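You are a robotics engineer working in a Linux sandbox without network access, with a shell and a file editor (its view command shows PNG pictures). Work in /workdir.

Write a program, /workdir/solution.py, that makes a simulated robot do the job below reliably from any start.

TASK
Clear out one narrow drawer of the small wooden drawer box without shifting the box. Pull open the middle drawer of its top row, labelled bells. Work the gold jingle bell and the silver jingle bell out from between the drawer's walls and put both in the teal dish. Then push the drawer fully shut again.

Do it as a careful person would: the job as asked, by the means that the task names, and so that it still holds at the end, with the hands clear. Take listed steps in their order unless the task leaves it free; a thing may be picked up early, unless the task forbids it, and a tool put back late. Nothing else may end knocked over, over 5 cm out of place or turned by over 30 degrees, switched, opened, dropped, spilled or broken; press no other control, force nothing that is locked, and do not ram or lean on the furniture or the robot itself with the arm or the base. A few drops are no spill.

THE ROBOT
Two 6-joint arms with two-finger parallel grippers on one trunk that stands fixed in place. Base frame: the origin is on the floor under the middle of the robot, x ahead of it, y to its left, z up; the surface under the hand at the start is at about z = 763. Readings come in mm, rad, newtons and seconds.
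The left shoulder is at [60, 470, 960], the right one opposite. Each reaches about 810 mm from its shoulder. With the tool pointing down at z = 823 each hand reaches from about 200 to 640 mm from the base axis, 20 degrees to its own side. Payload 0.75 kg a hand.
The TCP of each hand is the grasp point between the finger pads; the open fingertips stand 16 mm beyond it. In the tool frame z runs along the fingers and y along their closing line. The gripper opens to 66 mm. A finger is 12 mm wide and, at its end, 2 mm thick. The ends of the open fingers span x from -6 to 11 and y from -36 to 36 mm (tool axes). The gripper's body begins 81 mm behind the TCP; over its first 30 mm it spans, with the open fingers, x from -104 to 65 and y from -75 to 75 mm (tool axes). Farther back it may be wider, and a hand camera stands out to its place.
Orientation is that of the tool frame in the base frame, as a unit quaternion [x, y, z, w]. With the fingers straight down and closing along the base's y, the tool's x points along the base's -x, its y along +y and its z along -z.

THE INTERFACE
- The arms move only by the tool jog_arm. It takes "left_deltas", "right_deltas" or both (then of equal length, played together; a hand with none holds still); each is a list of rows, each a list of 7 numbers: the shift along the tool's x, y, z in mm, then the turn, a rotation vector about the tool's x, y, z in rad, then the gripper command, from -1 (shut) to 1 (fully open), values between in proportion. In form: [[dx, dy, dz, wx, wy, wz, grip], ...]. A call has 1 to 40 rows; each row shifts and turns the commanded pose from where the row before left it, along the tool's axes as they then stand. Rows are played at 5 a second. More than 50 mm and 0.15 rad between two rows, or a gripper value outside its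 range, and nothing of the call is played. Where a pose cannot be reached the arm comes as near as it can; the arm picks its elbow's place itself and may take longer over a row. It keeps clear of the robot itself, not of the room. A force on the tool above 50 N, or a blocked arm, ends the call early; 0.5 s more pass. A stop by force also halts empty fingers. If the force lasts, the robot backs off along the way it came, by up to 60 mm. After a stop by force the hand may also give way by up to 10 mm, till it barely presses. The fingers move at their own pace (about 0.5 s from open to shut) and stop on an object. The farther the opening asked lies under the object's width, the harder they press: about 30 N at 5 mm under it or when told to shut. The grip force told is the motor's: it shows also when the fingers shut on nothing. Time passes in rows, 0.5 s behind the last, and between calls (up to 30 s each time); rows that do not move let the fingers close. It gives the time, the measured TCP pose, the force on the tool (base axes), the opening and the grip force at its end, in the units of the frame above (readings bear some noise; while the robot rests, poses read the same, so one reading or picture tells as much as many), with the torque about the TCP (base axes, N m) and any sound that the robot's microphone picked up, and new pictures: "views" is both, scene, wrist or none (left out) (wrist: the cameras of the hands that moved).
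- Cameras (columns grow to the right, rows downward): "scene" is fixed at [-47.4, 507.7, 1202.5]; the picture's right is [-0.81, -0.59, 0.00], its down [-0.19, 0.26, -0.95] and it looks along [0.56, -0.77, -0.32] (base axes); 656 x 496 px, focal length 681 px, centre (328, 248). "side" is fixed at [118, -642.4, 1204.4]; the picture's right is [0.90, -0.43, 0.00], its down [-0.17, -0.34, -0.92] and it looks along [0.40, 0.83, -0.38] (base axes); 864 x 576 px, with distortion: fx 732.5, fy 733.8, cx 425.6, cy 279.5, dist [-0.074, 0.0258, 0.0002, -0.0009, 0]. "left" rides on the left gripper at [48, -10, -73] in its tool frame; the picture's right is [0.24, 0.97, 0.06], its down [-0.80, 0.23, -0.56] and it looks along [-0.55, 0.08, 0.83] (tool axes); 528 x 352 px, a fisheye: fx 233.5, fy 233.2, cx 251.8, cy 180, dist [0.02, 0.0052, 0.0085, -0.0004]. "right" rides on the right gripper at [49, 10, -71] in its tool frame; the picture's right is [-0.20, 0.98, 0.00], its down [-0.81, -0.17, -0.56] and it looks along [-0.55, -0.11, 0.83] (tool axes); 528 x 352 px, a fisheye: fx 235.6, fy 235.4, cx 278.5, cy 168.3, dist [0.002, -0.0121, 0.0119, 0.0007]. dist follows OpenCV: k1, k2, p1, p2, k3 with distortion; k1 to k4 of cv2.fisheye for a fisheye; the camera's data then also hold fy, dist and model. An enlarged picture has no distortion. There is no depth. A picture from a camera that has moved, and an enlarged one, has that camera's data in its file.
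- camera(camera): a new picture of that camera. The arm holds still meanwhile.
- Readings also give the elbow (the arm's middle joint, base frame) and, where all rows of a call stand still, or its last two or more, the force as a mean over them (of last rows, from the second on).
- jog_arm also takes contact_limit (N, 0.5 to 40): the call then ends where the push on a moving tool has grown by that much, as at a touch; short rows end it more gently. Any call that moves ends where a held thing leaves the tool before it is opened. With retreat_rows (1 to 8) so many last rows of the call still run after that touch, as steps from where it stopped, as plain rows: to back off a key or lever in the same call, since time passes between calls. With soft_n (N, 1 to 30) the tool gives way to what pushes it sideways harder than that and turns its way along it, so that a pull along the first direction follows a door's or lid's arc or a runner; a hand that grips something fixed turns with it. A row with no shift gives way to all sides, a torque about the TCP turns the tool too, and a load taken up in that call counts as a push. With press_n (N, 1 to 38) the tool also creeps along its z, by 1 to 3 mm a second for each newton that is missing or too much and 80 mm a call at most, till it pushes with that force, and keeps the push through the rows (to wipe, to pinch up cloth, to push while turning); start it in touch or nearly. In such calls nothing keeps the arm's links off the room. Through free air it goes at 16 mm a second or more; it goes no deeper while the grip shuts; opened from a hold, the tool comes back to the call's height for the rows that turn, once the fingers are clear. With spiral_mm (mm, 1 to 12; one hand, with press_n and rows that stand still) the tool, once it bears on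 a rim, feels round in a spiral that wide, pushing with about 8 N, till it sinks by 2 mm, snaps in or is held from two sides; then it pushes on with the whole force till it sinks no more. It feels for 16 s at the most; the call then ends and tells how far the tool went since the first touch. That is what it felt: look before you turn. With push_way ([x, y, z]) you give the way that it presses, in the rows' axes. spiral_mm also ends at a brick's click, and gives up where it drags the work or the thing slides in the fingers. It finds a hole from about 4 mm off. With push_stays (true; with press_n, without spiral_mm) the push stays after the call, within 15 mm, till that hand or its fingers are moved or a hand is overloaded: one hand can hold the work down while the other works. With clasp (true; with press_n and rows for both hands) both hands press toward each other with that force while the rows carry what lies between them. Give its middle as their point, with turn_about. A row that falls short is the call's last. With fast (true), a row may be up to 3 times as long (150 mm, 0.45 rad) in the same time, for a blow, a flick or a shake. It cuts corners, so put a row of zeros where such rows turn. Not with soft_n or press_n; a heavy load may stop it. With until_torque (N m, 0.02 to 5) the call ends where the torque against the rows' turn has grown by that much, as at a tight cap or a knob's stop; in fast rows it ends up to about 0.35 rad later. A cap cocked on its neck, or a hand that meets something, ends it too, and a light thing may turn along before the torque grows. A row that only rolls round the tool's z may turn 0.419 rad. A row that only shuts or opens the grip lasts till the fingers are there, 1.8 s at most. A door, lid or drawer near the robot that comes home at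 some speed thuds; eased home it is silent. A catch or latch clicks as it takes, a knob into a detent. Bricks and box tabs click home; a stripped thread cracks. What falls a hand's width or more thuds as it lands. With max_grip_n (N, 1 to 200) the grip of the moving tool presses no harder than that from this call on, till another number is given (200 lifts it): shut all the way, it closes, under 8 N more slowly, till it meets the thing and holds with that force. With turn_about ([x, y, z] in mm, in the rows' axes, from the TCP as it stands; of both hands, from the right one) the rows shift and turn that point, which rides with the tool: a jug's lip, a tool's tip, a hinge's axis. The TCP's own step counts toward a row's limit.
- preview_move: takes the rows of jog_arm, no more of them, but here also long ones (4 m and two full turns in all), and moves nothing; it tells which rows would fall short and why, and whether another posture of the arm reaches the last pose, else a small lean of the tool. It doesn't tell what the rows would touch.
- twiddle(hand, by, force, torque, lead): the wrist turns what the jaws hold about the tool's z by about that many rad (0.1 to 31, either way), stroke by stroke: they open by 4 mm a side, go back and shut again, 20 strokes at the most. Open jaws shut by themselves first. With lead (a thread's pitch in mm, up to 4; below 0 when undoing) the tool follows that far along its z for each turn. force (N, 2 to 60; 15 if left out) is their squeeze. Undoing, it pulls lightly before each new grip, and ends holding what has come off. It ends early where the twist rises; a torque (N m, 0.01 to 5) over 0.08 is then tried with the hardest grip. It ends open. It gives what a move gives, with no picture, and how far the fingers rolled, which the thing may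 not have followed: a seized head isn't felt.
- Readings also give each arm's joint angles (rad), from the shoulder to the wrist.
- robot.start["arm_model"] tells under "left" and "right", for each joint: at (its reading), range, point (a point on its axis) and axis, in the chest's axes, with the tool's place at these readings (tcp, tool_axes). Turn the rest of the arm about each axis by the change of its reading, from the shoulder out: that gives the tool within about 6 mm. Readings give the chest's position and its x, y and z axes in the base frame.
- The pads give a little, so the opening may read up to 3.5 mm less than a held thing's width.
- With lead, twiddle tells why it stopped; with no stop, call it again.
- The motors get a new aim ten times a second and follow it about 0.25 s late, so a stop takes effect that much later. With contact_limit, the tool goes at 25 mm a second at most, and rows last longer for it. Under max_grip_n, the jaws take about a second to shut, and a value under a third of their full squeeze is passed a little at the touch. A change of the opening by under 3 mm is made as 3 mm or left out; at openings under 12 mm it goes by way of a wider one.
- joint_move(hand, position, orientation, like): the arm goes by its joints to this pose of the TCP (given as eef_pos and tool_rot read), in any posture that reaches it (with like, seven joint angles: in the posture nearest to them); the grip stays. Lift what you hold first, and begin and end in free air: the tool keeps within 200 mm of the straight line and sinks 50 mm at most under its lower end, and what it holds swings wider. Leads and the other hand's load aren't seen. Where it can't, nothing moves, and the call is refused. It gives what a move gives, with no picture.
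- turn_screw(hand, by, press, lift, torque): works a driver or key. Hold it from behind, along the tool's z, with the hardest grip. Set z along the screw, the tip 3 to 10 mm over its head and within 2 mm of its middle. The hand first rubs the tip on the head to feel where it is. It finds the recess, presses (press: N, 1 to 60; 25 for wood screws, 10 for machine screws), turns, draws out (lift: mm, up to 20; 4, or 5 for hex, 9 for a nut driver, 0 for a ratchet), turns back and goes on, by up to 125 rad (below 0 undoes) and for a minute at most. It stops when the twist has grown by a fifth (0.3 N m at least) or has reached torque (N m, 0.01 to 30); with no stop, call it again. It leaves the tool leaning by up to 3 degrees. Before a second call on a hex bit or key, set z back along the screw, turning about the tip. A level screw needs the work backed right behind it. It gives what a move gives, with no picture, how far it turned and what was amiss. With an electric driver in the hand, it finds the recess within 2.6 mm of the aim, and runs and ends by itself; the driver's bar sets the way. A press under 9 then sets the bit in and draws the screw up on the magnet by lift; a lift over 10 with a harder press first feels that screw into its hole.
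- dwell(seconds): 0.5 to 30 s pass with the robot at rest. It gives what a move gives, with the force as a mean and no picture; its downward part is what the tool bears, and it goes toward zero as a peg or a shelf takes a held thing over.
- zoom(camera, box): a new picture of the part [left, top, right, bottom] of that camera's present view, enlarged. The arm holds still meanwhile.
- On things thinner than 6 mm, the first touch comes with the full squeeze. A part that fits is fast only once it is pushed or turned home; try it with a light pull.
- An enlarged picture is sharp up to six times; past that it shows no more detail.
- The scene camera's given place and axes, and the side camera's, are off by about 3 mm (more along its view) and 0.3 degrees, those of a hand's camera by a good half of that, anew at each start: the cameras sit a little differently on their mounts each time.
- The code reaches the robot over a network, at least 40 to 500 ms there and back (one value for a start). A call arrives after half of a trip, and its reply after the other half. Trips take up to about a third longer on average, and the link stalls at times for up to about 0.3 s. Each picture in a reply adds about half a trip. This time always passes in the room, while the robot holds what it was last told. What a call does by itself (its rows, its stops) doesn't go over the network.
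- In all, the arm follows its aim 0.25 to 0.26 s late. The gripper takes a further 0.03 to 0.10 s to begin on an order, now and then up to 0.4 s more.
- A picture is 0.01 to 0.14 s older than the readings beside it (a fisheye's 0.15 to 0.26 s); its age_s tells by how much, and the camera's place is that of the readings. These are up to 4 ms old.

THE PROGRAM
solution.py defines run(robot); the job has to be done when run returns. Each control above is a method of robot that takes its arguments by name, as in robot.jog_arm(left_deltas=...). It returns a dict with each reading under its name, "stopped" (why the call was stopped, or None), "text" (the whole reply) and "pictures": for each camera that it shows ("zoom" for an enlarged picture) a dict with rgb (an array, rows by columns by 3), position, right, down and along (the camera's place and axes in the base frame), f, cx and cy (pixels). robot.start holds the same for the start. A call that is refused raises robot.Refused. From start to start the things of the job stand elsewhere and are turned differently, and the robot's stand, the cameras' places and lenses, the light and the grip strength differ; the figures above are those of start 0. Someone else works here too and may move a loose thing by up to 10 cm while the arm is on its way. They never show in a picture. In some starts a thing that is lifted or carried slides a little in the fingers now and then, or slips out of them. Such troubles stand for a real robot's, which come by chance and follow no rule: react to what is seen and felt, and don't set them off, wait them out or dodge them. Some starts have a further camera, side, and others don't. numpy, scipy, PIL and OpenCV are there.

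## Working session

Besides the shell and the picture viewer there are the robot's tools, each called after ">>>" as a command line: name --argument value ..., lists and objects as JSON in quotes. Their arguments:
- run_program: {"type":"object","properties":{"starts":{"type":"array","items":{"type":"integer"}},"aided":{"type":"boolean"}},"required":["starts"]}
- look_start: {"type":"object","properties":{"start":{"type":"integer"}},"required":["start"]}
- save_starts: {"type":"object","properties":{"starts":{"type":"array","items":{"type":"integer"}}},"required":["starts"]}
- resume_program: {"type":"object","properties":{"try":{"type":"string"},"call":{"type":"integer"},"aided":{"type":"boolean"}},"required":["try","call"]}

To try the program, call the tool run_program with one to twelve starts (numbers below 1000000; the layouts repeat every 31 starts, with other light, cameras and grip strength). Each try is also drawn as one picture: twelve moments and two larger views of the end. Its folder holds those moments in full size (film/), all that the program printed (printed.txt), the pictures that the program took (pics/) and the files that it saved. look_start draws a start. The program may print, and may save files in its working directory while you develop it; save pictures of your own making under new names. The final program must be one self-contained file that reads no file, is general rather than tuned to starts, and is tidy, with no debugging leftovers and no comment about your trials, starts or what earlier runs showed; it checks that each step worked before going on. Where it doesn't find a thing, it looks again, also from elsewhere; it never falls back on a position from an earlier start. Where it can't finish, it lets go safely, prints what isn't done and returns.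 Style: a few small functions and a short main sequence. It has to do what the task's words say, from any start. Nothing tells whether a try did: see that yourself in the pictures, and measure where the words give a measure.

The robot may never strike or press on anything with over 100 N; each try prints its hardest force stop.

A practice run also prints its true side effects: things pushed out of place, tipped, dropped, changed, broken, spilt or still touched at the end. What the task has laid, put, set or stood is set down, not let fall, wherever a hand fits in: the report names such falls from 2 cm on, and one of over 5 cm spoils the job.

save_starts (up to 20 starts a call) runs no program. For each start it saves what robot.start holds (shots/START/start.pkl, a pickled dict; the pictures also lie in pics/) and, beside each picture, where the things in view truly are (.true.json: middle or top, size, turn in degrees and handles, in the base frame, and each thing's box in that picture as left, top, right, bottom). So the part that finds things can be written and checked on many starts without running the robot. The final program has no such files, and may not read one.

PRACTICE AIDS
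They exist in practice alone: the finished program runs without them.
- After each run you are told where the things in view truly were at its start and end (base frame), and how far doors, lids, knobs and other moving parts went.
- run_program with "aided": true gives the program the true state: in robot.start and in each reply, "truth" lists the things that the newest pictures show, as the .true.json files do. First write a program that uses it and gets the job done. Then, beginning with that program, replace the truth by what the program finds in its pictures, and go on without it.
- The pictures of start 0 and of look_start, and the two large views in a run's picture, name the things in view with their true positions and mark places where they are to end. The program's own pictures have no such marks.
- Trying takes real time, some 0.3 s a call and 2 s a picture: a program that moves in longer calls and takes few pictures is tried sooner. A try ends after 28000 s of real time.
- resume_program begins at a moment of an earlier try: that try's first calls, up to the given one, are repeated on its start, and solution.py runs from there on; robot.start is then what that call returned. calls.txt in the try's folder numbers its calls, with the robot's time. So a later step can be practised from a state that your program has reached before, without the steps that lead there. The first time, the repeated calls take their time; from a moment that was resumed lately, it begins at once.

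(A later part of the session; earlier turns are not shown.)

>>> run_program --starts '[6219,6220,6222,6223,6224,6225,6229,7016,7022,7023,7018,7006]'

```text
start 6219: the program ran to its end; ended at 368 s after 181 calls; force stops 0; side effects: none; picture: runs/039_start6219/film.png
truly, at the start (base frame, mm): bells drawer middle [565.0, 70.0, 842.0], slid to 0.0 (shut 0.0, open 95.0); sorting dish middle [378.0, -54.0, 771.0], turned 105.0 degrees; small drawer box middle [575.0, 70.0, 821.0], turned -88.0 degrees; buttons drawer middle [562.0, 163.0, 842.0], slid to 0.0 (shut 0.0, open 95.0); twine drawer middle [569.0, -23.0, 842.0], slid to 0.0 (shut 0.0, open 95.0); enamel dot backing film middle [473.0, 280.0, 758.0], turned -107.0 degrees; foam drawer middle [562.0, 163.0, 781.0], slid to 0.0 (shut 0.0, open 95.0); spare drawer middle [569.0, -23.0, 781.0], slid to 0.0 (shut 0.0, open 95.0); gems drawer middle [565.0, 70.0, 781.0], slid to 0.0 (shut 0.0, open 95.0); blue pulpboard tag middle [580.0, 371.0, 758.0], turned -67.0 degrees; ink pad lid middle [682.0, -223.0, 770.0], turned -71.0 degrees
truly, at the end (base frame, mm): bells drawer middle [565.0, 70.0, 842.0], slid to 0.1 (shut 0.0, open 95.0); jingle bell middle [393.0, -58.0, 771.0], turned -107.0 degrees; sorting dish middle [378.0, -54.0, 771.0], turned 105.0 degrees; jingle bell middle [365.0, -55.0, 771.0], turned -19.0 degrees; small drawer box middle [575.0, 70.0, 821.0], turned -88.0 degrees; large enamel dot middle [460.0, 314.0, 760.0], turned -107.0 degrees; small enamel dot middle [457.0, 303.0, 760.0], turned -107.0 degrees; small enamel dot middle [454.0, 294.0, 760.0], turned -107.0 degrees; small enamel dot middle [452.0, 286.0, 760.0], turned -107.0 degrees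; small enamel dot middle [449.0, 277.0, 760.0], turned -107.0 degrees; large enamel dot middle [471.0, 310.0, 760.0], turned -107.0 degrees; small enamel dot middle [446.0, 269.0, 760.0], turned -107.0 degrees; small enamel dot middle [444.0, 260.0, 760.0], turned -107.0 degrees; small enamel dot middle [463.0, 282.0, 760.0], turned -107.0 degrees; small enamel dot middle [460.0, 274.0, 760.0], turned -107.0 degrees; large enamel dot middle [482.0, 307.0, 760.0], turned -107.0 degrees
truly, parts that move: bells drawer slides from 0 (shut) to 95 (open) mm: 0 at the start, 0 to 95 on the way, 0.1 at the end; buttons drawer slides from 0 (shut) to 95 (open) mm: 0 at the start, 0 to 0 on the way, 0 at the end; twine drawer slides from 0 (shut) to 95 (open) mm: 0 at the start, 0 to 0 on the way, 0 at the end; foam drawer slides from 0 (shut) to 95 (open) mm: 0 at the start, 0 to 0 on the way, 0 at the end; spare drawer slides from 0 (shut) to 95 (open) mm: 0 at the start, 0 to 0 on the way, 0 at the end; gems drawer slides from 0 (shut) to 95 (open) mm: 0 at the start, 0 to 0 on the way, 0 at the end; stamp press lid turns from 0 (shut) to 186 (open) degrees: -1.2 at the start, -1.2 to -1.2 on the way, -1.2 at the end; press crank turns from 0 (shut) to 1080 (open) degrees: 0 at the start, 0 to 0 on the way, 0 at the end

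start 6220: the program ran to its end; ended at 379 s after 189 calls; force stops 0; side effects: none; picture: runs/039_start6220/film.png
truly, at the start (base frame, mm): bells drawer middle [487.0, 76.0, 837.0], slid to 0.0 (shut 0.0, open 95.0); sorting dish middle [351.0, -62.0, 766.0], turned -73.0 degrees; small drawer box middle [497.0, 76.0, 816.0], turned -86.0 degrees; twine drawer middle [493.0, -17.0, 837.0], slid to 0.0 (shut 0.0, open 95.0); spare drawer middle [493.0, -17.0, 776.0], slid to 0.0 (shut 0.0, open 95.0); buttons drawer middle [481.0, 169.0, 837.0], slid to 0.0 (shut 0.0, open 95.0); gems drawer middle [487.0, 76.0, 776.0], slid to 0.0 (shut 0.0, open 95.0); foam drawer middle [481.0, 169.0, 776.0], slid to 0.0 (shut 0.0, open 95.0); blue pulpboard tag middle [429.0, 380.0, 753.0], turned -129.0 degrees; enamel dot backing film middle [507.0, 298.0, 753.0], turned -46.0 degrees; ink pad lid middle [640.0, -208.0, 765.0], turned -70.0 degrees; cocoa card middle [562.0, -368.0, 760.0], turned -85.0 degrees
truly, at the end (base frame, mm): bells drawer middle [488.0, 75.0, 837.0], slid to 0.0 (shut 0.0, open 95.0); jingle bell middle [344.0, -70.0, 766.0], turned 24.0 degrees; sorting dish middle [348.0, -59.0, 766.0], turned -73.0 degrees; jingle bell middle [364.0, -50.0, 766.0], turned 71.0 degrees; small drawer box middle [497.0, 75.0, 816.0], turned -86.0 degrees; cream pulpboard tag middle [417.0, 467.0, 753.0], turned -134.0 degrees; blue pulpboard tag middle [429.0, 380.0, 753.0], turned -129.0 degrees; buttons drawer middle [481.0, 168.0, 837.0], slid to 0.0 (shut 0.0, open 95.0); enamel dot backing film middle [507.0, 298.0, 753.0], turned -46.0 degrees; cocoa card middle [562.0, -368.0, 760.0], turned -85.0 degrees; clear stamp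 block middle [579.0, -514.0, 766.0], turned -86.0 degrees; foam drawer middle [481.0, 168.0, 776.0], slid to 0.0 (shut 0.0, open 95.0); pull tab middle [589.0, -443.0, 760.0], slid to 0.0 (shut 0.0, open 12.0)
truly, parts that move: bells drawer slides from 0 (shut) to 95 (open) mm: 0 at the start, 0 to 93.5 on the way, 0 at the end; twine drawer slides from 0 (shut) to 95 (open) mm: 0 at the start, 0 to 0 on the way, 0 at the end; spare drawer slides from 0 (shut) to 95 (open) mm: 0 at the start, 0 to 0 on the way, 0 at the end; buttons drawer slides from 0 (shut) to 95 (open) mm: 0 at the start, 0 to 0 on the way, 0 at the end; gems drawer slides from 0 (shut) to 95 (open) mm: 0 at the start, 0 to 0 on the way, 0 at the end; foam drawer slides from 0 (shut) to 95 (open) mm: 0 at the start, 0 to 0 on the way, 0 at the end; pull tab slides from 0 (shut) to 12 (open) mm: 0 at the start, 0 to 0 on the way, 0 at the end; stamp press lid turns from 0 (shut) to 186 (open) degrees: -1.2 at the start, -1.2 to -1.2 on the way, -1.2 at the end

start 6222: the program ran to its end; ended at 393 s after 181 calls; force stops 0; side effects: none; picture: runs/039_start6222/film.png
truly, at the start (base frame, mm): bells drawer middle [545.0, 24.0, 840.0], slid to 0.0 (shut 0.0, open 95.0); sorting dish middle [381.0, -106.0, 769.0], turned 94.0 degrees; small drawer box middle [555.0, 24.0, 819.0], turned -91.0 degrees; buttons drawer middle [547.0, 118.0, 840.0], slid to 0.0 (shut 0.0, open 95.0); twine drawer middle [543.0, -69.0, 840.0], slid to 0.0 (shut 0.0, open 95.0); foam drawer middle [547.0, 118.0, 779.0], slid to 0.0 (shut 0.0, open 95.0); enamel dot backing film middle [494.0, 232.0, 756.0], turned -91.0 degrees; spare drawer middle [543.0, -69.0, 779.0], slid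 to 0.0 (shut 0.0, open 95.0); gems drawer middle [545.0, 24.0, 779.0], slid to 0.0 (shut 0.0, open 95.0); blue pulpboard tag middle [576.0, 324.0, 756.0], turned -116.0 degrees; ink pad lid middle [646.0, -274.0, 768.0], turned -75.0 degrees
truly, at the end (base frame, mm): bells drawer middle [545.0, 23.0, 840.0], slid to 0.0 (shut 0.0, open 95.0); jingle bell middle [378.0, -91.0, 768.0], turned -77.0 degrees; sorting dish middle [381.0, -106.0, 769.0], turned 94.0 degrees; jingle bell middle [383.0, -119.0, 768.0], turned 173.0 degrees; small drawer box middle [554.0, 23.0, 819.0], turned -91.0 degrees; large enamel dot middle [471.0, 260.0, 758.0], turned -91.0 degrees; cream pulpboard tag middle [541.0, 414.0, 756.0], turned -89.0 degrees; cocoa card middle [556.0, -428.0, 763.0], turned -89.0 degrees; enamel dot backing film middle [494.0, 232.0, 756.0], turned -91.0 degrees; blue pulpboard tag middle [576.0, 324.0, 756.0], turned -116.0 degrees; pull tab middle [578.0, -505.0, 763.0], slid to 0.0 (shut 0.0, open 12.0); clear stamp block middle [562.0, -575.0, 768.0], turned -91.0 degrees
truly, parts that move: bells drawer slides from 0 (shut) to 95 (open) mm: 0 at the start, 0 to 94 on the way, 0 at the end; buttons drawer slides from 0 (shut) to 95 (open) mm: 0 at the start, 0 to 0 on the way, 0 at the end; twine drawer slides from 0 (shut) to 95 (open) mm: 0 at the start, 0 to 0 on the way, 0 at the end; foam drawer slides from 0 (shut) to 95 (open) mm: 0 at the start, 0 to 0 on the way, 0 at the end; spare drawer slides from 0 (shut) to 95 (open) mm: 0 at the start, 0 to 0 on the way, 0 at the end; gems drawer slides from 0 (shut) to 95 (open) mm: 0 at the start, 0 to 0 on the way, 0 at the end; pull tab slides from 0 (shut) to 12 (open) mm: 0 at the start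, 0 to 0 on the way, 0 at the end; press crank turns from 0 (shut) to 1080 (open) degrees: 0 at the start, 0 to 0 on the way, 0 at the end

start 6223: the program ran to its end; ended at 398 s after 179 calls; force stops 0; side effects: none; picture: runs/039_start6223/film.png
truly, at the start (base frame, mm): bells drawer middle [597.0, 70.0, 845.0], slid to 0.0 (shut 0.0, open 95.0); sorting dish middle [406.0, -75.0, 774.0], turned 3.0 degrees; small drawer box middle [606.0, 70.0, 825.0], turned -91.0 degrees; twine drawer middle [595.0, -23.0, 845.0], slid to 0.0 (shut 0.0, open 95.0); buttons drawer middle [599.0, 164.0, 845.0], slid to 0.0 (shut 0.0, open 95.0); spare drawer middle [595.0, -23.0, 784.0], slid to 0.0 (shut 0.0, open 95.0); foam drawer middle [599.0, 164.0, 784.0], slid to 0.0 (shut 0.0, open 95.0); gems drawer middle [597.0, 70.0, 784.0], slid to 0.0 (shut 0.0, open 95.0); small enamel dot middle [577.0, 275.0, 763.0], turned -120.0 degrees; small enamel dot middle [582.0, 283.0, 763.0], turned -120.0 degrees; small enamel dot middle [587.0, 270.0, 763.0], turned -120.0 degrees; small enamel dot middle [592.0, 278.0, 763.0], turned -120.0 degrees; small enamel dot middle [586.0, 291.0, 763.0], turned -120.0 degrees; small enamel dot middle [597.0, 264.0, 763.0], turned -120.0 degrees; small enamel dot middle [596.0, 285.0, 763.0], turned -120.0 degrees; small enamel dot middle [602.0, 272.0, 763.0], turned -120.0 degrees
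truly, at the end (base frame, mm): bells drawer middle [596.0, 70.0, 845.0], slid to 0.5 (shut 0.0, open 95.0); jingle bell middle [407.0, -61.0, 773.0], turned 133.0 degrees; sorting dish middle [406.0, -75.0, 774.0], turned 3.0 degrees; jingle bell middle [420.0, -80.0, 773.0], turned 135.0 degrees; small drawer box middle [606.0, 70.0, 825.0], turned -91.0 degrees; blue pulpboard tag middle [524.0, 398.0, 761.0], turned -80.0 degrees; cocoa card middle [606.0, -382.0, 769.0], turned -89.0 degrees; small enamel dot middle [577.0, 275.0, 763.0], turned -120.0 degrees; small enamel dot middle [582.0, 283.0, 763.0], turned -120.0 degrees; small enamel dot middle [586.0, 291.0, 763.0], turned -120.0 degrees; small enamel dot middle [591.0, 299.0, 763.0], turned -120.0 degrees; small enamel dot middle [595.0, 307.0, 763.0], turned -120.0 degrees; clear stamp block middle [612.0, -529.0, 774.0], turned -91.0 degrees; small enamel dot middle [600.0, 315.0, 763.0], turned -120.0 degrees; large enamel dot middle [605.0, 324.0, 763.0], turned -120.0 degrees
truly, parts that move: bells drawer slides from 0 (shut) to 95 (open) mm: 0 at the start, 0 to 93.5 on the way, 0.5 at the end; twine drawer slides from 0 (shut) to 95 (open) mm: 0 at the start, 0 to 0 on the way, 0 at the end; buttons drawer slides from 0 (shut) to 95 (open) mm: 0 at the start, 0 to 0 on the way, 0 at the end; spare drawer slides from 0 (shut) to 95 (open) mm: 0 at the start, 0 to 0 on the way, 0 at the end; foam drawer slides from 0 (shut) to 95 (open) mm: 0 at the start, 0 to 0 on the way, 0 at the end; gems drawer slides from 0 (shut) to 95 (open) mm: 0 at the start, 0 to 0 on the way, 0 at the end; stamp press lid turns from 0 (shut) to 186 (open) degrees: -1.2 at the start, -1.2 to -1.2 on the way, -1.2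 at the end; pull tab slides from 0 (shut) to 12 (open) mm: 0 at the start, 0 to 0 on the way, 0 at the end

start 6224: the program ran to its end; ended at 325 s after 167 calls; force stops 0; side effects: none; picture: runs/039_start6224/film.png
truly, at the start (base frame, mm): bells drawer middle [543.0, -46.0, 840.0], slid to 0.0 (shut 0.0, open 95.0); sorting dish middle [336.0, -188.0, 768.0], turned 23.0 degrees; small drawer box middle [553.0, -47.0, 819.0], turned -96.0 degrees; twine drawer middle [533.0, -139.0, 840.0], slid to 0.0 (shut 0.0, open 95.0); spare drawer middle [533.0, -139.0, 779.0], slid to 0.0 (shut 0.0, open 95.0); gems drawer middle [543.0, -46.0, 779.0], slid to 0.0 (shut 0.0, open 95.0); buttons drawer middle [553.0, 47.0, 840.0], slid to 0.0 (shut 0.0, open 95.0); ink pad lid middle [617.0, -352.0, 768.0], turned -80.0 degrees; foam drawer middle [553.0, 47.0, 779.0], slid to 0.0 (shut 0.0, open 95.0); enamel dot backing film middle [525.0, 174.0, 756.0], turned -85.0 degrees; cocoa card middle [514.0, -498.0, 763.0], turned -94.0 degrees
truly, at the end (base frame, mm): bells drawer middle [543.0, -45.0, 840.0], slid to 0.0 (shut 0.0, open 95.0); jingle bell middle [327.0, -175.0, 769.0], turned -3.0 degrees; sorting dish middle [336.0, -188.0, 768.0], turned 23.0 degrees; jingle bell middle [342.0, -208.0, 770.0], turned -94.0 degrees; small drawer box middle [553.0, -46.0, 819.0], turned -96.0 degrees; cream pulpboard tag middle [513.0, 339.0, 756.0], turned -78.0 degrees; cocoa card middle [514.0, -498.0, 763.0], turned -94.0 degrees; pull tab middle [529.0, -576.0, 763.0], slid to 0.0 (shut 0.0, open 12.0); large enamel dot middle [500.0, 199.0, 758.0], turned -85.0 degrees; clear stamp block middle [507.0, -645.0, 769.0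], turned -96.0 degrees; large enamel dot middle [511.0, 201.0, 758.0], turned -85.0 degrees; blue pulpboard tag middle [573.0, 284.0, 756.0], turned -37.0 degrees; large enamel dot middle [523.0, 202.0, 758.0], turned -85.0 degrees; glass craft mat middle [585.0, -517.0, 759.0], turned -96.0 degrees; large enamel dot middle [534.0, 203.0, 758.0], turned -85.0 degrees; twine drawer middle [533.0, -138.0, 840.0], slid to 0.0 (shut 0.0, open 95.0)
truly, parts that move: bells drawer slides from 0 (shut) to 95 (open) mm: 0 at the start, 0 to 94.5 on the way, 0 at the end; twine drawer slides from 0 (shut) to 95 (open) mm: 0 at the start, 0 to 0 on the way, 0 at the end; spare drawer slides from 0 (shut) to 95 (open) mm: 0 at the start, 0 to 0 on the way, 0 at the end; gems drawer slides from 0 (shut) to 95 (open) mm: 0 at the start, 0 to 0 on the way, 0 at the end; buttons drawer slides from 0 (shut) to 95 (open) mm: 0 at the start, 0 to 0 on the way, 0 at the end; foam drawer slides from 0 (shut) to 95 (open) mm: 0 at the start, 0 to 0 on the way, 0 at the end; pull tab slides from 0 (shut) to 12 (open) mm: 0 at the start, 0 to 0 on the way, 0 at the end; stamp press lid turns from 0 (shut) to 186 (open) degrees: -1.2 at the start, -1.2 to -1.2 on the way, -1.2 at the end

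start 6225: the program ran to its end; ended at 347 s after 171 calls; force stops 0; side effects: none; picture: runs/039_start6225/film.png
truly, at the start (base frame, mm): bells drawer middle [604.0, -4.0, 843.0], slid to 0.0 (shut 0.0, open 95.0); sorting dish middle [430.0, -173.0, 771.0], turned 167.0 degrees; small drawer box middle [613.0, -3.0, 822.0], turned -86.0 degrees; buttons drawer middle [597.0, 89.0, 843.0], slid to 0.0 (shut 0.0, open 95.0); enamel dot backing film middle [531.0, 201.0, 759.0], turned -81.0 degrees; foam drawer middle [597.0, 89.0, 782.0], slid to 0.0 (shut 0.0, open 95.0); blue pulpboard tag middle [548.0, 310.0, 759.0], turned -83.0 degrees; gems drawer middle [604.0, -4.0, 782.0], slid to 0.0 (shut 0.0, open 95.0); twine drawer middle [610.0, -97.0, 843.0], slid to 0.0 (shut 0.0, open 95.0); spare drawer middle [610.0, -97.0, 782.0], slid to 0.0 (shut 0.0, open 95.0); cream pulpboard tag middle [562.0, 394.0, 759.0], turned -106.0 degrees
truly, at the end (base frame, mm): bells drawer middle [604.0, -3.0, 843.0], slid to 0.0 (shut 0.0, open 95.0); jingle bell middle [431.0, -157.0, 771.0], turned -9.0 degrees; sorting dish middle [430.0, -173.0, 771.0], turned 167.0 degrees; jingle bell middle [423.0, -185.0, 771.0], turned 64.0 degrees; small drawer box middle [613.0, -2.0, 822.0], turned -86.0 degrees; cream pulpboard tag middle [562.0, 394.0, 759.0], turned -106.0 degrees; blue pulpboard tag middle [548.0, 310.0, 759.0], turned -83.0 degrees; large enamel dot middle [504.0, 225.0, 761.0], turned -81.0 degrees; large enamel dot middle [515.0, 227.0, 761.0], turned -81.0 degrees; large enamel dot middle [527.0, 228.0, 761.0], turned -81.0 degrees; large enamel dot middle [538.0, 230.0, 761.0], turned -81.0 degrees; enamel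 dot backing film middle [531.0, 201.0, 759.0], turned -81.0 degrees
truly, parts that move: bells drawer slides from 0 (shut) to 95 (open) mm: 0 at the start, 0 to 93.8 on the way, 0 at the end; buttons drawer slides from 0 (shut) to 95 (open) mm: 0 at the start, 0 to 0 on the way, 0 at the end; foam drawer slides from 0 (shut) to 95 (open) mm: 0 at the start, 0 to 0 on the way, 0 at the end; gems drawer slides from 0 (shut) to 95 (open) mm: 0 at the start, 0 to 0 on the way, 0 at the end; twine drawer slides from 0 (shut) to 95 (open) mm: 0 at the start, 0 to 0 on the way, 0 at the end; spare drawer slides from 0 (shut) to 95 (open) mm: 0 at the start, 0 to 0 on the way, 0 at the end; press crank turns from 0 (shut) to 1080 (open) degrees: 0 at the start, 0 to 0 on the way, 0 at the end; stamp press lid turns from 0 (shut) to 186 (open) degrees: -1.2 at the start, -1.2 to -1.2 on the way, -1.2 at the end

start 6229: the program ran to its end; ended at 480 s after 217 calls; force stops 0; side effects: none; picture: runs/039_start6229/film.png
truly, at the start (base frame, mm): bells drawer middle [639.0, 73.0, 848.0], slid to 0.0 (shut 0.0, open 95.0); sorting dish middle [442.0, -96.0, 777.0], turned -100.0 degrees; small drawer box middle [648.0, 72.0, 827.0], turned -96.0 degrees; twine drawer middle [628.0, -20.0, 848.0], slid to 0.0 (shut 0.0, open 95.0); buttons drawer middle [649.0, 166.0, 848.0], slid to 0.0 (shut 0.0, open 95.0); spare drawer middle [628.0, -20.0, 787.0], slid to 0.0 (shut 0.0, open 95.0); enamel dot backing film middle [609.0, 322.0, 764.0], turned -87.0 degrees; foam drawer middle [649.0, 166.0, 787.0], slid to 0.0 (shut 0.0, open 95.0); gems drawer middle [639.0, 73.0, 787.0], slid to 0.0 (shut 0.0, open 95.0)
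truly, at the end (base frame, mm): bells drawer middle [639.0, 73.0, 848.0], slid to 0.0 (shut 0.0, open 95.0); jingle bell middle [433.0, -107.0, 777.0], turned 104.0 degrees; sorting dish middle [441.0, -95.0, 777.0], turned -99.0 degrees; jingle bell middle [454.0, -114.0, 777.0], turned -166.0 degrees; small drawer box middle [649.0, 72.0, 827.0], turned -97.0 degrees; large enamel dot middle [585.0, 348.0, 766.0], turned -87.0 degrees; large enamel dot middle [597.0, 349.0, 766.0], turned -87.0 degrees; cocoa card middle [606.0, -379.0, 771.0], turned -94.0 degrees; large enamel dot middle [608.0, 350.0, 766.0], turned -87.0 degrees; clear stamp block middle [599.0, -525.0, 776.0], turned -96.0 degrees; enamel dot backing film middle [609.0, 322.0, 764.0], turned -87.0 degrees; large enamel dot middle [620.0, 350.0, 766.0], turned -87.0 degrees; pull tab middle [621.0, -457.0, 771.0], slid to -0.0 (shut 0.0, open 12.0)
truly, parts that move: bells drawer slides from 0 (shut) to 95 (open) mm: 0 at the start, 0 to 93.9 on the way, 0 at the end; twine drawer slides from 0 (shut) to 95 (open) mm: 0 at the start, 0 to 0 on the way, 0 at the end; buttons drawer slides from 0 (shut) to 95 (open) mm: 0 at the start, 0 to 0 on the way, 0 at the end; spare drawer slides from 0 (shut) to 95 (open) mm: 0 at the start, 0 to 0 on the way, 0 at the end; foam drawer slides from 0 (shut) to 95 (open) mm: 0 at the start, 0 to 0 on the way, 0 at the end; gems drawer slides from 0 (shut) to 95 (open) mm: 0 at the start, 0 to 0 on the way, 0 at the end; pull tab slides from 0 (shut) to 12 (open) mm: -0 at the start, -0 to -0 on the way, -0 at the end; stamp press lid turns from 0 (shut) to 186 (open) degrees: -1.2 at the start, -1.2 to -1.2 on the way, -1.2 at the end

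start 7016: the program ran to its end; ended at 362 s after 169 calls; force stops 0; side effects: none; picture: runs/039_start7016/film.png
truly, at the start (base frame, mm): bells drawer middle [513.0, -64.0, 839.0], slid to 0.0 (shut 0.0, open 95.0); sorting dish middle [309.0, -179.0, 767.0], turned 104.0 degrees; small drawer box middle [523.0, -65.0, 818.0], turned -95.0 degrees; twine spool middle [483.0, -138.0, 841.0], turned -95.0 degrees; twine drawer middle [504.0, -157.0, 839.0], slid to 0.0 (shut 0.0, open 95.0); spare drawer middle [504.0, -157.0, 778.0], slid to 0.0 (shut 0.0, open 95.0); buttons drawer middle [521.0, 29.0, 839.0], slid to 0.0 (shut 0.0, open 95.0); ink pad lid middle [591.0, -369.0, 767.0], turned -79.0 degrees; gems drawer middle [513.0, -64.0, 778.0], slid to 0.0 (shut 0.0, open 95.0); cocoa card middle [490.0, -516.0, 762.0], turned -93.0 degrees; enamel dot backing film middle [467.0, 153.0, 755.0], turned -147.0 degrees; foam drawer middle [521.0, 29.0, 778.0], slid to 0.0 (shut 0.0, open 95.0); large enamel dot middle [484.0, 178.0, 757.0], turned -147.0 degrees; white plastic tub middle [736.0, -319.0, 804.0], turned -97.0 degrees; glass craft mat middle [562.0, -534.0, 757.0], turned -95.0 degrees; ink pad middle [626.0, -493.0, 769.0], turned -92.0 degrees
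truly, at the end (base frame, mm): bells drawer middle [514.0, -64.0, 839.0], slid to 0.0 (shut 0.0, open 95.0); jingle bell middle [295.0, -182.0, 767.0], turned -120.0 degrees; sorting dish middle [309.0, -179.0, 767.0], turned 104.0 degrees; jingle bell middle [322.0, -183.0, 767.0], turned 25.0 degrees; small drawer box middle [523.0, -65.0, 818.0], turned -95.0 degrees; cocoa card middle [490.0, -516.0, 762.0], turned -93.0 degrees; cream pulpboard tag middle [508.0, 344.0, 755.0], turned -83.0 degrees; blue pulpboard tag middle [491.0, 248.0, 755.0], turned -103.0 degrees; pull tab middle [506.0, -594.0, 762.0], slid to 0.0 (shut 0.0, open 12.0); twine drawer middle [506.0, -157.0, 839.0], slid to 0.0 (shut 0.0, open 95.0); twine spool middle [484.0, -138.0, 841.0], turned -95.0 degrees; glass craft mat middle [562.0, -534.0, 757.0], turned -95.0 degrees; clear stamp block middle [486.0, -663.0, 767.0], turned -95.0 degrees; ink pad lid middle [591.0, -369.0, 767.0], turned -79.0 degrees; small enamel dot middle [438.0, 162.0, 756.0], turned -147.0 degrees; small enamel dot middle [431.0, 157.0, 756.0], turned -147.0 degrees
truly, parts that move: bells drawer slides from 0 (shut) to 95 (open) mm: 0 at the start, 0 to 93.6 on the way, 0 at the end; twine drawer slides from 0 (shut) to 95 (open) mm: 0 at the start, 0 to 0 on the way, 0 at the end; spare drawer slides from 0 (shut) to 95 (open) mm: 0 at the start, 0 to 0 on the way, 0 at the end; buttons drawer slides from 0 (shut) to 95 (open) mm: 0 at the start, 0 to 0 on the way, 0 at the end; gems drawer slides from 0 (shut) to 95 (open) mm: 0 at the start, 0 to 0 on the way, 0 at the end; foam drawer slides from 0 (shut) to 95 (open) mm: 0 at the start, 0 to 0 on the way, 0 at the end; pull tab slides from 0 (shut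) to 12 (open) mm: 0 at the start, 0 to 0 on the way, 0 at the end; press crank turns from 0 (shut) to 1080 (open) degrees: 0 at the start, 0 to 0 on the way, 0 at the end

start 7022: the program ran to its end; ended at 421 s after 184 calls; force stops 0; side effects: none; picture: runs/039_start7022/film.png
truly, at the start (base frame, mm): bells drawer middle [551.0, -2.0, 835.0], slid to 0.0 (shut 0.0, open 95.0); sorting dish middle [361.0, -135.0, 764.0], turned -8.0 degrees; small drawer box middle [560.0, -2.0, 814.0], turned -93.0 degrees; twine drawer middle [546.0, -95.0, 835.0], slid to 0.0 (shut 0.0, open 95.0); spare drawer middle [546.0, -95.0, 774.0], slid to 0.0 (shut 0.0, open 95.0); buttons drawer middle [555.0, 91.0, 835.0], slid to 0.0 (shut 0.0, open 95.0); gems drawer middle [551.0, -2.0, 774.0], slid to 0.0 (shut 0.0, open 95.0); foam drawer middle [555.0, 91.0, 774.0], slid to 0.0 (shut 0.0, open 95.0); enamel dot backing film middle [516.0, 213.0, 751.0], turned -133.0 degrees; ink pad lid middle [642.0, -303.0, 763.0], turned -76.0 degrees; cocoa card middle [547.0, -455.0, 758.0], turned -91.0 degrees; cream pulpboard tag middle [485.0, 353.0, 751.0], turned -123.0 degrees; blue pulpboard tag middle [557.0, 297.0, 751.0], turned -141.0 degrees; glass craft mat middle [619.0, -469.0, 754.0], turned -93.0 degrees
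truly, at the end (base frame, mm): bells drawer middle [551.0, -2.0, 835.0], slid to 0.0 (shut 0.0, open 95.0); jingle bell middle [349.0, -129.0, 764.0], turned -39.0 degrees; sorting dish middle [361.0, -135.0, 764.0], turned -8.0 degrees; jingle bell middle [374.0, -142.0, 764.0], turned 153.0 degrees; small drawer box middle [560.0, -2.0, 814.0], turned -93.0 degrees; cream pulpboard tag middle [485.0, 353.0, 751.0], turned -123.0 degrees; cocoa card middle [547.0, -455.0, 758.0], turned -91.0 degrees; pull tab middle [566.0, -532.0, 758.0], slid to -0.0 (shut 0.0, open 12.0); small enamel dot middle [481.0, 208.0, 753.0], turned -133.0 degrees; small enamel dot middle [487.0, 214.0, 753.0], turned -133.0 degrees; large enamel dot middle [519.0, 248.0, 753.0], turned -133.0 degrees; clear stamp block middle [549.0, -601.0, 764.0], turned -92.0 degrees; blue pulpboard tag middle [557.0, 297.0, 751.0], turned -141.0 degrees; large enamel dot middle [528.0, 240.0, 753.0], turned -133.0 degrees; enamel dot backing film middle [516.0, 213.0, 751.0], turned -133.0 degrees; glass craft mat middle [619.0, -469.0, 754.0], turned -93.0 degrees
truly, parts that move: bells drawer slides from 0 (shut) to 95 (open) mm: 0 at the start, 0 to 93.1 on the way, 0 at the end; twine drawer slides from 0 (shut) to 95 (open) mm: 0 at the start, 0 to 0 on the way, 0 at the end; spare drawer slides from 0 (shut) to 95 (open) mm: 0 at the start, 0 to 0 on the way, 0 at the end; buttons drawer slides from 0 (shut) to 95 (open) mm: 0 at the start, 0 to 0 on the way, 0 at the end; gems drawer slides from 0 (shut) to 95 (open) mm: 0 at the start, 0 to 0 on the way, 0 at the end; foam drawer slides from 0 (shut) to 95 (open) mm: 0 at the start, 0 to 0 on the way, 0 at the end; pull tab slides from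 0 (shut) to 12 (open) mm: -0 at the start, -0 to -0 on the way, -0 at the end; press crank turns from 0 (shut) to 1080 (open) degrees: 0 at the start, 0 to 0 on the way, 0 at the end

start 7023: the program ran to its end; ended at 304 s after 154 calls; force stops 0; side effects: none; picture: runs/039_start7023/film.png
truly, at the start (base frame, mm): bells drawer middle [550.0, 794.0, 844.0], slid to 0.0 (shut 0.0, open 95.0); sorting dish middle [407.0, 598.0, 772.0], turned 1.0 degrees; small drawer box middle [559.0, 795.0, 824.0], turned -84.0 degrees; twine drawer middle [560.0, 701.0, 844.0], slid to 0.0 (shut 0.0, open 95.0); cocoa card middle [619.0, 346.0, 768.0], turned -82.0 degrees; spare drawer middle [560.0, 701.0, 783.0], slid to 0.0 (shut 0.0, open 95.0); front of the card base middle [420.0, -192.0, 760.0], turned to -0.0 degrees (shut 0.0, open 178.0); folded red card base middle [420.0, -192.0, 760.0], turned -84.0 degrees; ink pad lid middle [688.0, 511.0, 772.0], turned -67.0 degrees; pull tab middle [650.0, 273.0, 767.0], slid to 0.0 (shut 0.0, open 12.0); green paper sheet middle [710.0, -446.0, 760.0], its own corners [[595.0, -389.0, 760.0], [611.0, -527.0, 760.0], [825.0, -504.0, 760.0], [810.0, -365.0, 760.0]], 100% lying open; glass craft mat middle [693.0, 343.0, 763.0], turned -84.0 degrees; tag with embossing powder middle [633.0, -246.0, 760.0], turned -95.0 degrees; clear stamp block middle [644.0, 202.0, 773.0], turned -83.0 degrees; gems drawer middle [550.0, 794.0, 783.0], slid to 0.0 (shut 0.0, open 95.0)
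truly, at the end (base frame, mm): bells drawer middle [549.0, 794.0, 844.0], slid to 0.2 (shut 0.0, open 95.0); jingle bell middle [403.0, 611.0, 772.0], turned -152.0 degrees; sorting dish middle [407.0, 598.0, 772.0], turned 1.0 degrees; jingle bell middle [414.0, 587.0, 772.0], turned 71.0 degrees; small drawer box middle [559.0, 795.0, 824.0], turned -84.0 degrees; front of the card base middle [420.0, -192.0, 760.0], turned to -0.0 degrees (shut 0.0, open 178.0); folded red card base middle [420.0, -192.0, 760.0], turned -84.0 degrees; cocoa card middle [619.0, 346.0, 768.0], turned -82.0 degrees; twine spool middle [535.0, 716.0, 848.0], turned -84.0 degrees; twine drawer middle [560.0, 701.0, 844.0], slid to 0.0 (shut 0.0, open 95.0)
truly, parts that move: bells drawer slides from 0 (shut) to 95 (open) mm: 0 at the start, 0 to 94.9 on the way, 0.2 at the end; twine drawer slides from 0 (shut) to 95 (open) mm: 0 at the start, 0 to 0 on the way, 0 at the end; spare drawer slides from 0 (shut) to 95 (open) mm: 0 at the start, 0 to 0 on the way, 0 at the end; front of the card base turns from 0 (shut) to 178 (open) degrees: -0 at the start, -0 to -0 on the way, -0 at the end; pull tab slides from 0 (shut) to 12 (open) mm: 0 at the start, 0 to 0 on the way, 0 at the end; gems drawer slides from 0 (shut) to 95 (open) mm: 0 at the start, 0 to 0 on the way, 0 at the end; buttons drawer slides from 0 (shut) to 95 (open) mm: 0 at the start, 0 to 0 on the way, 0 at the end; foam drawer slides from 0 (shut) to 95 (open) mm: 0 at the start, 0 to 0 on the way, 0 at the end

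start 7018: the program ran to its end; ended at 496 s after 258 calls; force stops 0; side effects: none; picture: runs/039_start7018/film.png
truly, at the start (base frame, mm): bells drawer middle [600.0, 11.0, 845.0], slid to 0.0 (shut 0.0, open 95.0); sorting dish middle [423.0, -187.0, 774.0], turned 140.0 degrees; small drawer box middle [610.0, 11.0, 825.0], turned -88.0 degrees; twine drawer middle [604.0, -82.0, 845.0], slid to 0.0 (shut 0.0, open 95.0); spare drawer middle [604.0, -82.0, 784.0], slid to 0.0 (shut 0.0, open 95.0); buttons drawer middle [597.0, 104.0, 845.0], slid to 0.0 (shut 0.0, open 95.0); gems drawer middle [600.0, 11.0, 784.0], slid to 0.0 (shut 0.0, open 95.0); large enamel dot middle [510.0, 262.0, 763.0], turned -102.0 degrees; enamel dot backing film middle [526.0, 230.0, 761.0], turned -102.0 degrees; large enamel dot middle [521.0, 260.0, 763.0], turned -102.0 degrees; large enamel dot middle [533.0, 257.0, 763.0], turned -102.0 degrees; large enamel dot middle [544.0, 255.0, 763.0], turned -102.0 degrees; foam drawer middle [597.0, 104.0, 784.0], slid to 0.0 (shut 0.0, open 95.0); blue pulpboard tag middle [531.0, 324.0, 761.0], turned -132.0 degrees; ink pad lid middle [718.0, -281.0, 774.0], turned -71.0 degrees; cocoa card middle [637.0, -440.0, 769.0], turned -86.0 degrees
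truly, at the end (base frame, mm): bells drawer middle [601.0, 10.0, 845.0], slid to 0.0 (shut 0.0, open 95.0); jingle bell middle [428.0, -199.0, 773.0], turned -47.0 degrees; sorting dish middle [423.0, -187.0, 774.0], turned 140.0 degrees; jingle bell middle [421.0, -176.0, 773.0], turned 72.0 degrees; small drawer box middle [610.0, 11.0, 825.0], turned -88.0 degrees; blue pulpboard tag middle [531.0, 324.0, 761.0], turned -132.0 degrees; large enamel dot middle [510.0, 262.0, 763.0], turned -102.0 degrees; large enamel dot middle [521.0, 260.0, 763.0], turned -102.0 degrees; large enamel dot middle [533.0, 257.0, 763.0], turned -102.0 degrees; large enamel dot middle [544.0, 255.0, 763.0], turned -102.0 degrees; enamel dot backing film middle [526.0, 230.0, 761.0], turned -102.0 degrees; cream pulpboard tag middle [603.0, 397.0, 761.0], turned -103.0 degrees
truly, parts that move: bells drawer slides from 0 (shut) to 95 (open) mm: 0 at the start, 0 to 95 on the way, 0 at the end; twine drawer slides from 0 (shut) to 95 (open) mm: 0 at the start, 0 to 0 on the way, 0 at the end; spare drawer slides from 0 (shut) to 95 (open) mm: 0 at the start, 0 to 0 on the way, 0 at the end; buttons drawer slides from 0 (shut) to 95 (open) mm: 0 at the start, 0 to 0.1 on the way, 0.1 at the end; gems drawer slides from 0 (shut) to 95 (open) mm: 0 at the start, 0 to 0 on the way, 0 at the end; foam drawer slides from 0 (shut) to 95 (open) mm: 0 at the start, 0 to 0.1 on the way, 0.1 at the end; stamp press lid turns from 0 (shut) to 186 (open) degrees: -1.2 at the start, -1.2 to -1.2 on the way, -1.2 at the end; pull tab slides from 0 (shut) to 12 (open) mm: -0 at the start, -0 to -0 on the way, -0 at the end

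start 7006: the program ran to its end; ended at 429 s after 184 calls; force stops 0; side effects: none; picture: runs/039_start7006/film.png
truly, at the start (base frame, mm): bells drawer middle [592.0, 27.0, 847.0], slid to 0.0 (shut 0.0, open 95.0); sorting dish middle [423.0, -119.0, 775.0], turned -132.0 degrees; small drawer box middle [601.0, 27.0, 827.0], turned -88.0 degrees; twine drawer middle [595.0, -66.0, 847.0], slid to 0.0 (shut 0.0, open 95.0); spare drawer middle [595.0, -66.0, 786.0], slid to 0.0 (shut 0.0, open 95.0); buttons drawer middle [589.0, 120.0, 847.0], slid to 0.0 (shut 0.0, open 95.0); enamel dot backing film middle [506.0, 242.0, 763.0], turned -85.0 degrees; gems drawer middle [592.0, 27.0, 786.0], slid to 0.0 (shut 0.0, open 95.0); foam drawer middle [589.0, 120.0, 786.0], slid to 0.0 (shut 0.0, open 95.0); blue pulpboard tag middle [512.0, 345.0, 764.0], turned -54.0 degrees
truly, at the end (base frame, mm): bells drawer middle [592.0, 25.0, 847.0], slid to 0.1 (shut 0.0, open 95.0); jingle bell middle [432.0, -132.0, 776.0], turned -149.0 degrees; sorting dish middle [422.0, -119.0, 775.0], turned -131.0 degrees; jingle bell middle [415.0, -124.0, 776.0], turned -52.0 degrees; small drawer box middle [601.0, 25.0, 827.0], turned -89.0 degrees; blue pulpboard tag middle [512.0, 345.0, 764.0], turned -54.0 degrees; large enamel dot middle [481.0, 268.0, 765.0], turned -85.0 degrees; small enamel dot middle [482.0, 257.0, 765.0], turned -85.0 degrees; large enamel dot middle [492.0, 269.0, 765.0], turned -85.0 degrees; small enamel dot middle [483.0, 248.0, 765.0], turned -85.0 degrees; small enamel dot middle [494.0, 258.0, 765.0], turned -85.0 degrees; large enamel dot middle [504.0, 270.0, 765.0], turned -85.0 degrees; small enamel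 dot middle [484.0, 239.0, 765.0], turned -85.0 degrees; small enamel dot middle [494.0, 249.0, 765.0], turned -85.0 degrees; large enamel dot middle [515.0, 271.0, 765.0], turned -85.0 degrees; small enamel dot middle [485.0, 230.0, 765.0], turned -85.0 degrees
truly, parts that move: bells drawer slides from 0 (shut) to 95 (open) mm: 0 at the start, 0 to 95 on the way, 0.1 at the end; twine drawer slides from 0 (shut) to 95 (open) mm: 0 at the start, 0 to 0 on the way, 0 at the end; spare drawer slides from 0 (shut) to 95 (open) mm: 0 at the start, 0 to 0 on the way, 0 at the end; buttons drawer slides from 0 (shut) to 95 (open) mm: 0 at the start, 0 to 0 on the way, 0 at the end; gems drawer slides from 0 (shut) to 95 (open) mm: 0 at the start, 0 to 0 on the way, 0 at the end; foam drawer slides from 0 (shut) to 95 (open) mm: 0 at the start, 0 to 0 on the way, 0 at the end; stamp press lid turns from 0 (shut) to 186 (open) degrees: -1.2 at the start, -1.2 to -1.2 on the way, -1.2 at the end; press crank turns from 0 (shut) to 1080 (open) degrees: 0 at the start, 0 to 0 on the way, 0 at the end
```

```bash
cd /workdir && ls runs | tail -15 && for r in runs/039_start6229 runs/039_start7018; do echo == $r; cat $r/printed.txt | head -40; ls $r; done; wc solution.py; cat mz.py
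```

```text
038_start16
038_start17
038_start26
039_start6219
039_start6220
039_start6222
039_start6223
039_start6224
039_start6225
039_start6229
039_start7006
039_start7016
039_start7018
039_start7022
039_start7023
== runs/039_start6229
calls.txt
film
film.png
pics
printed.txt
solution.py
== runs/039_start7018
calls.txt
film
film.png
pics
printed.txt
solution.py
 1140  6777 54226 solution.py
import sys,glob,os
from PIL import Image, ImageDraw
run,out=sys.argv[1],sys.argv[2]
names=sys.argv[3:] or [os.path.basename(p)[:-4] for p in sorted(glob.glob(f"runs/{run}/pics/*zoom.png"))]
n=len(names); C=4 if n>9 else 3
W,H=1320//C,990//C
m=Image.new("RGB",(W*C,H*((n+C-1)//C)))
for i,nm in enumerate(names):
    im=Image.open(f"runs/{run}/pics/{nm}.png").convert("RGB"); im.thumbnail((W,H))
    ImageDraw.Draw(im).text((3,3),nm,fill=(255,255,0))
    m.paste(im,(i%C*W,i//C*H))
m.save(out)
```

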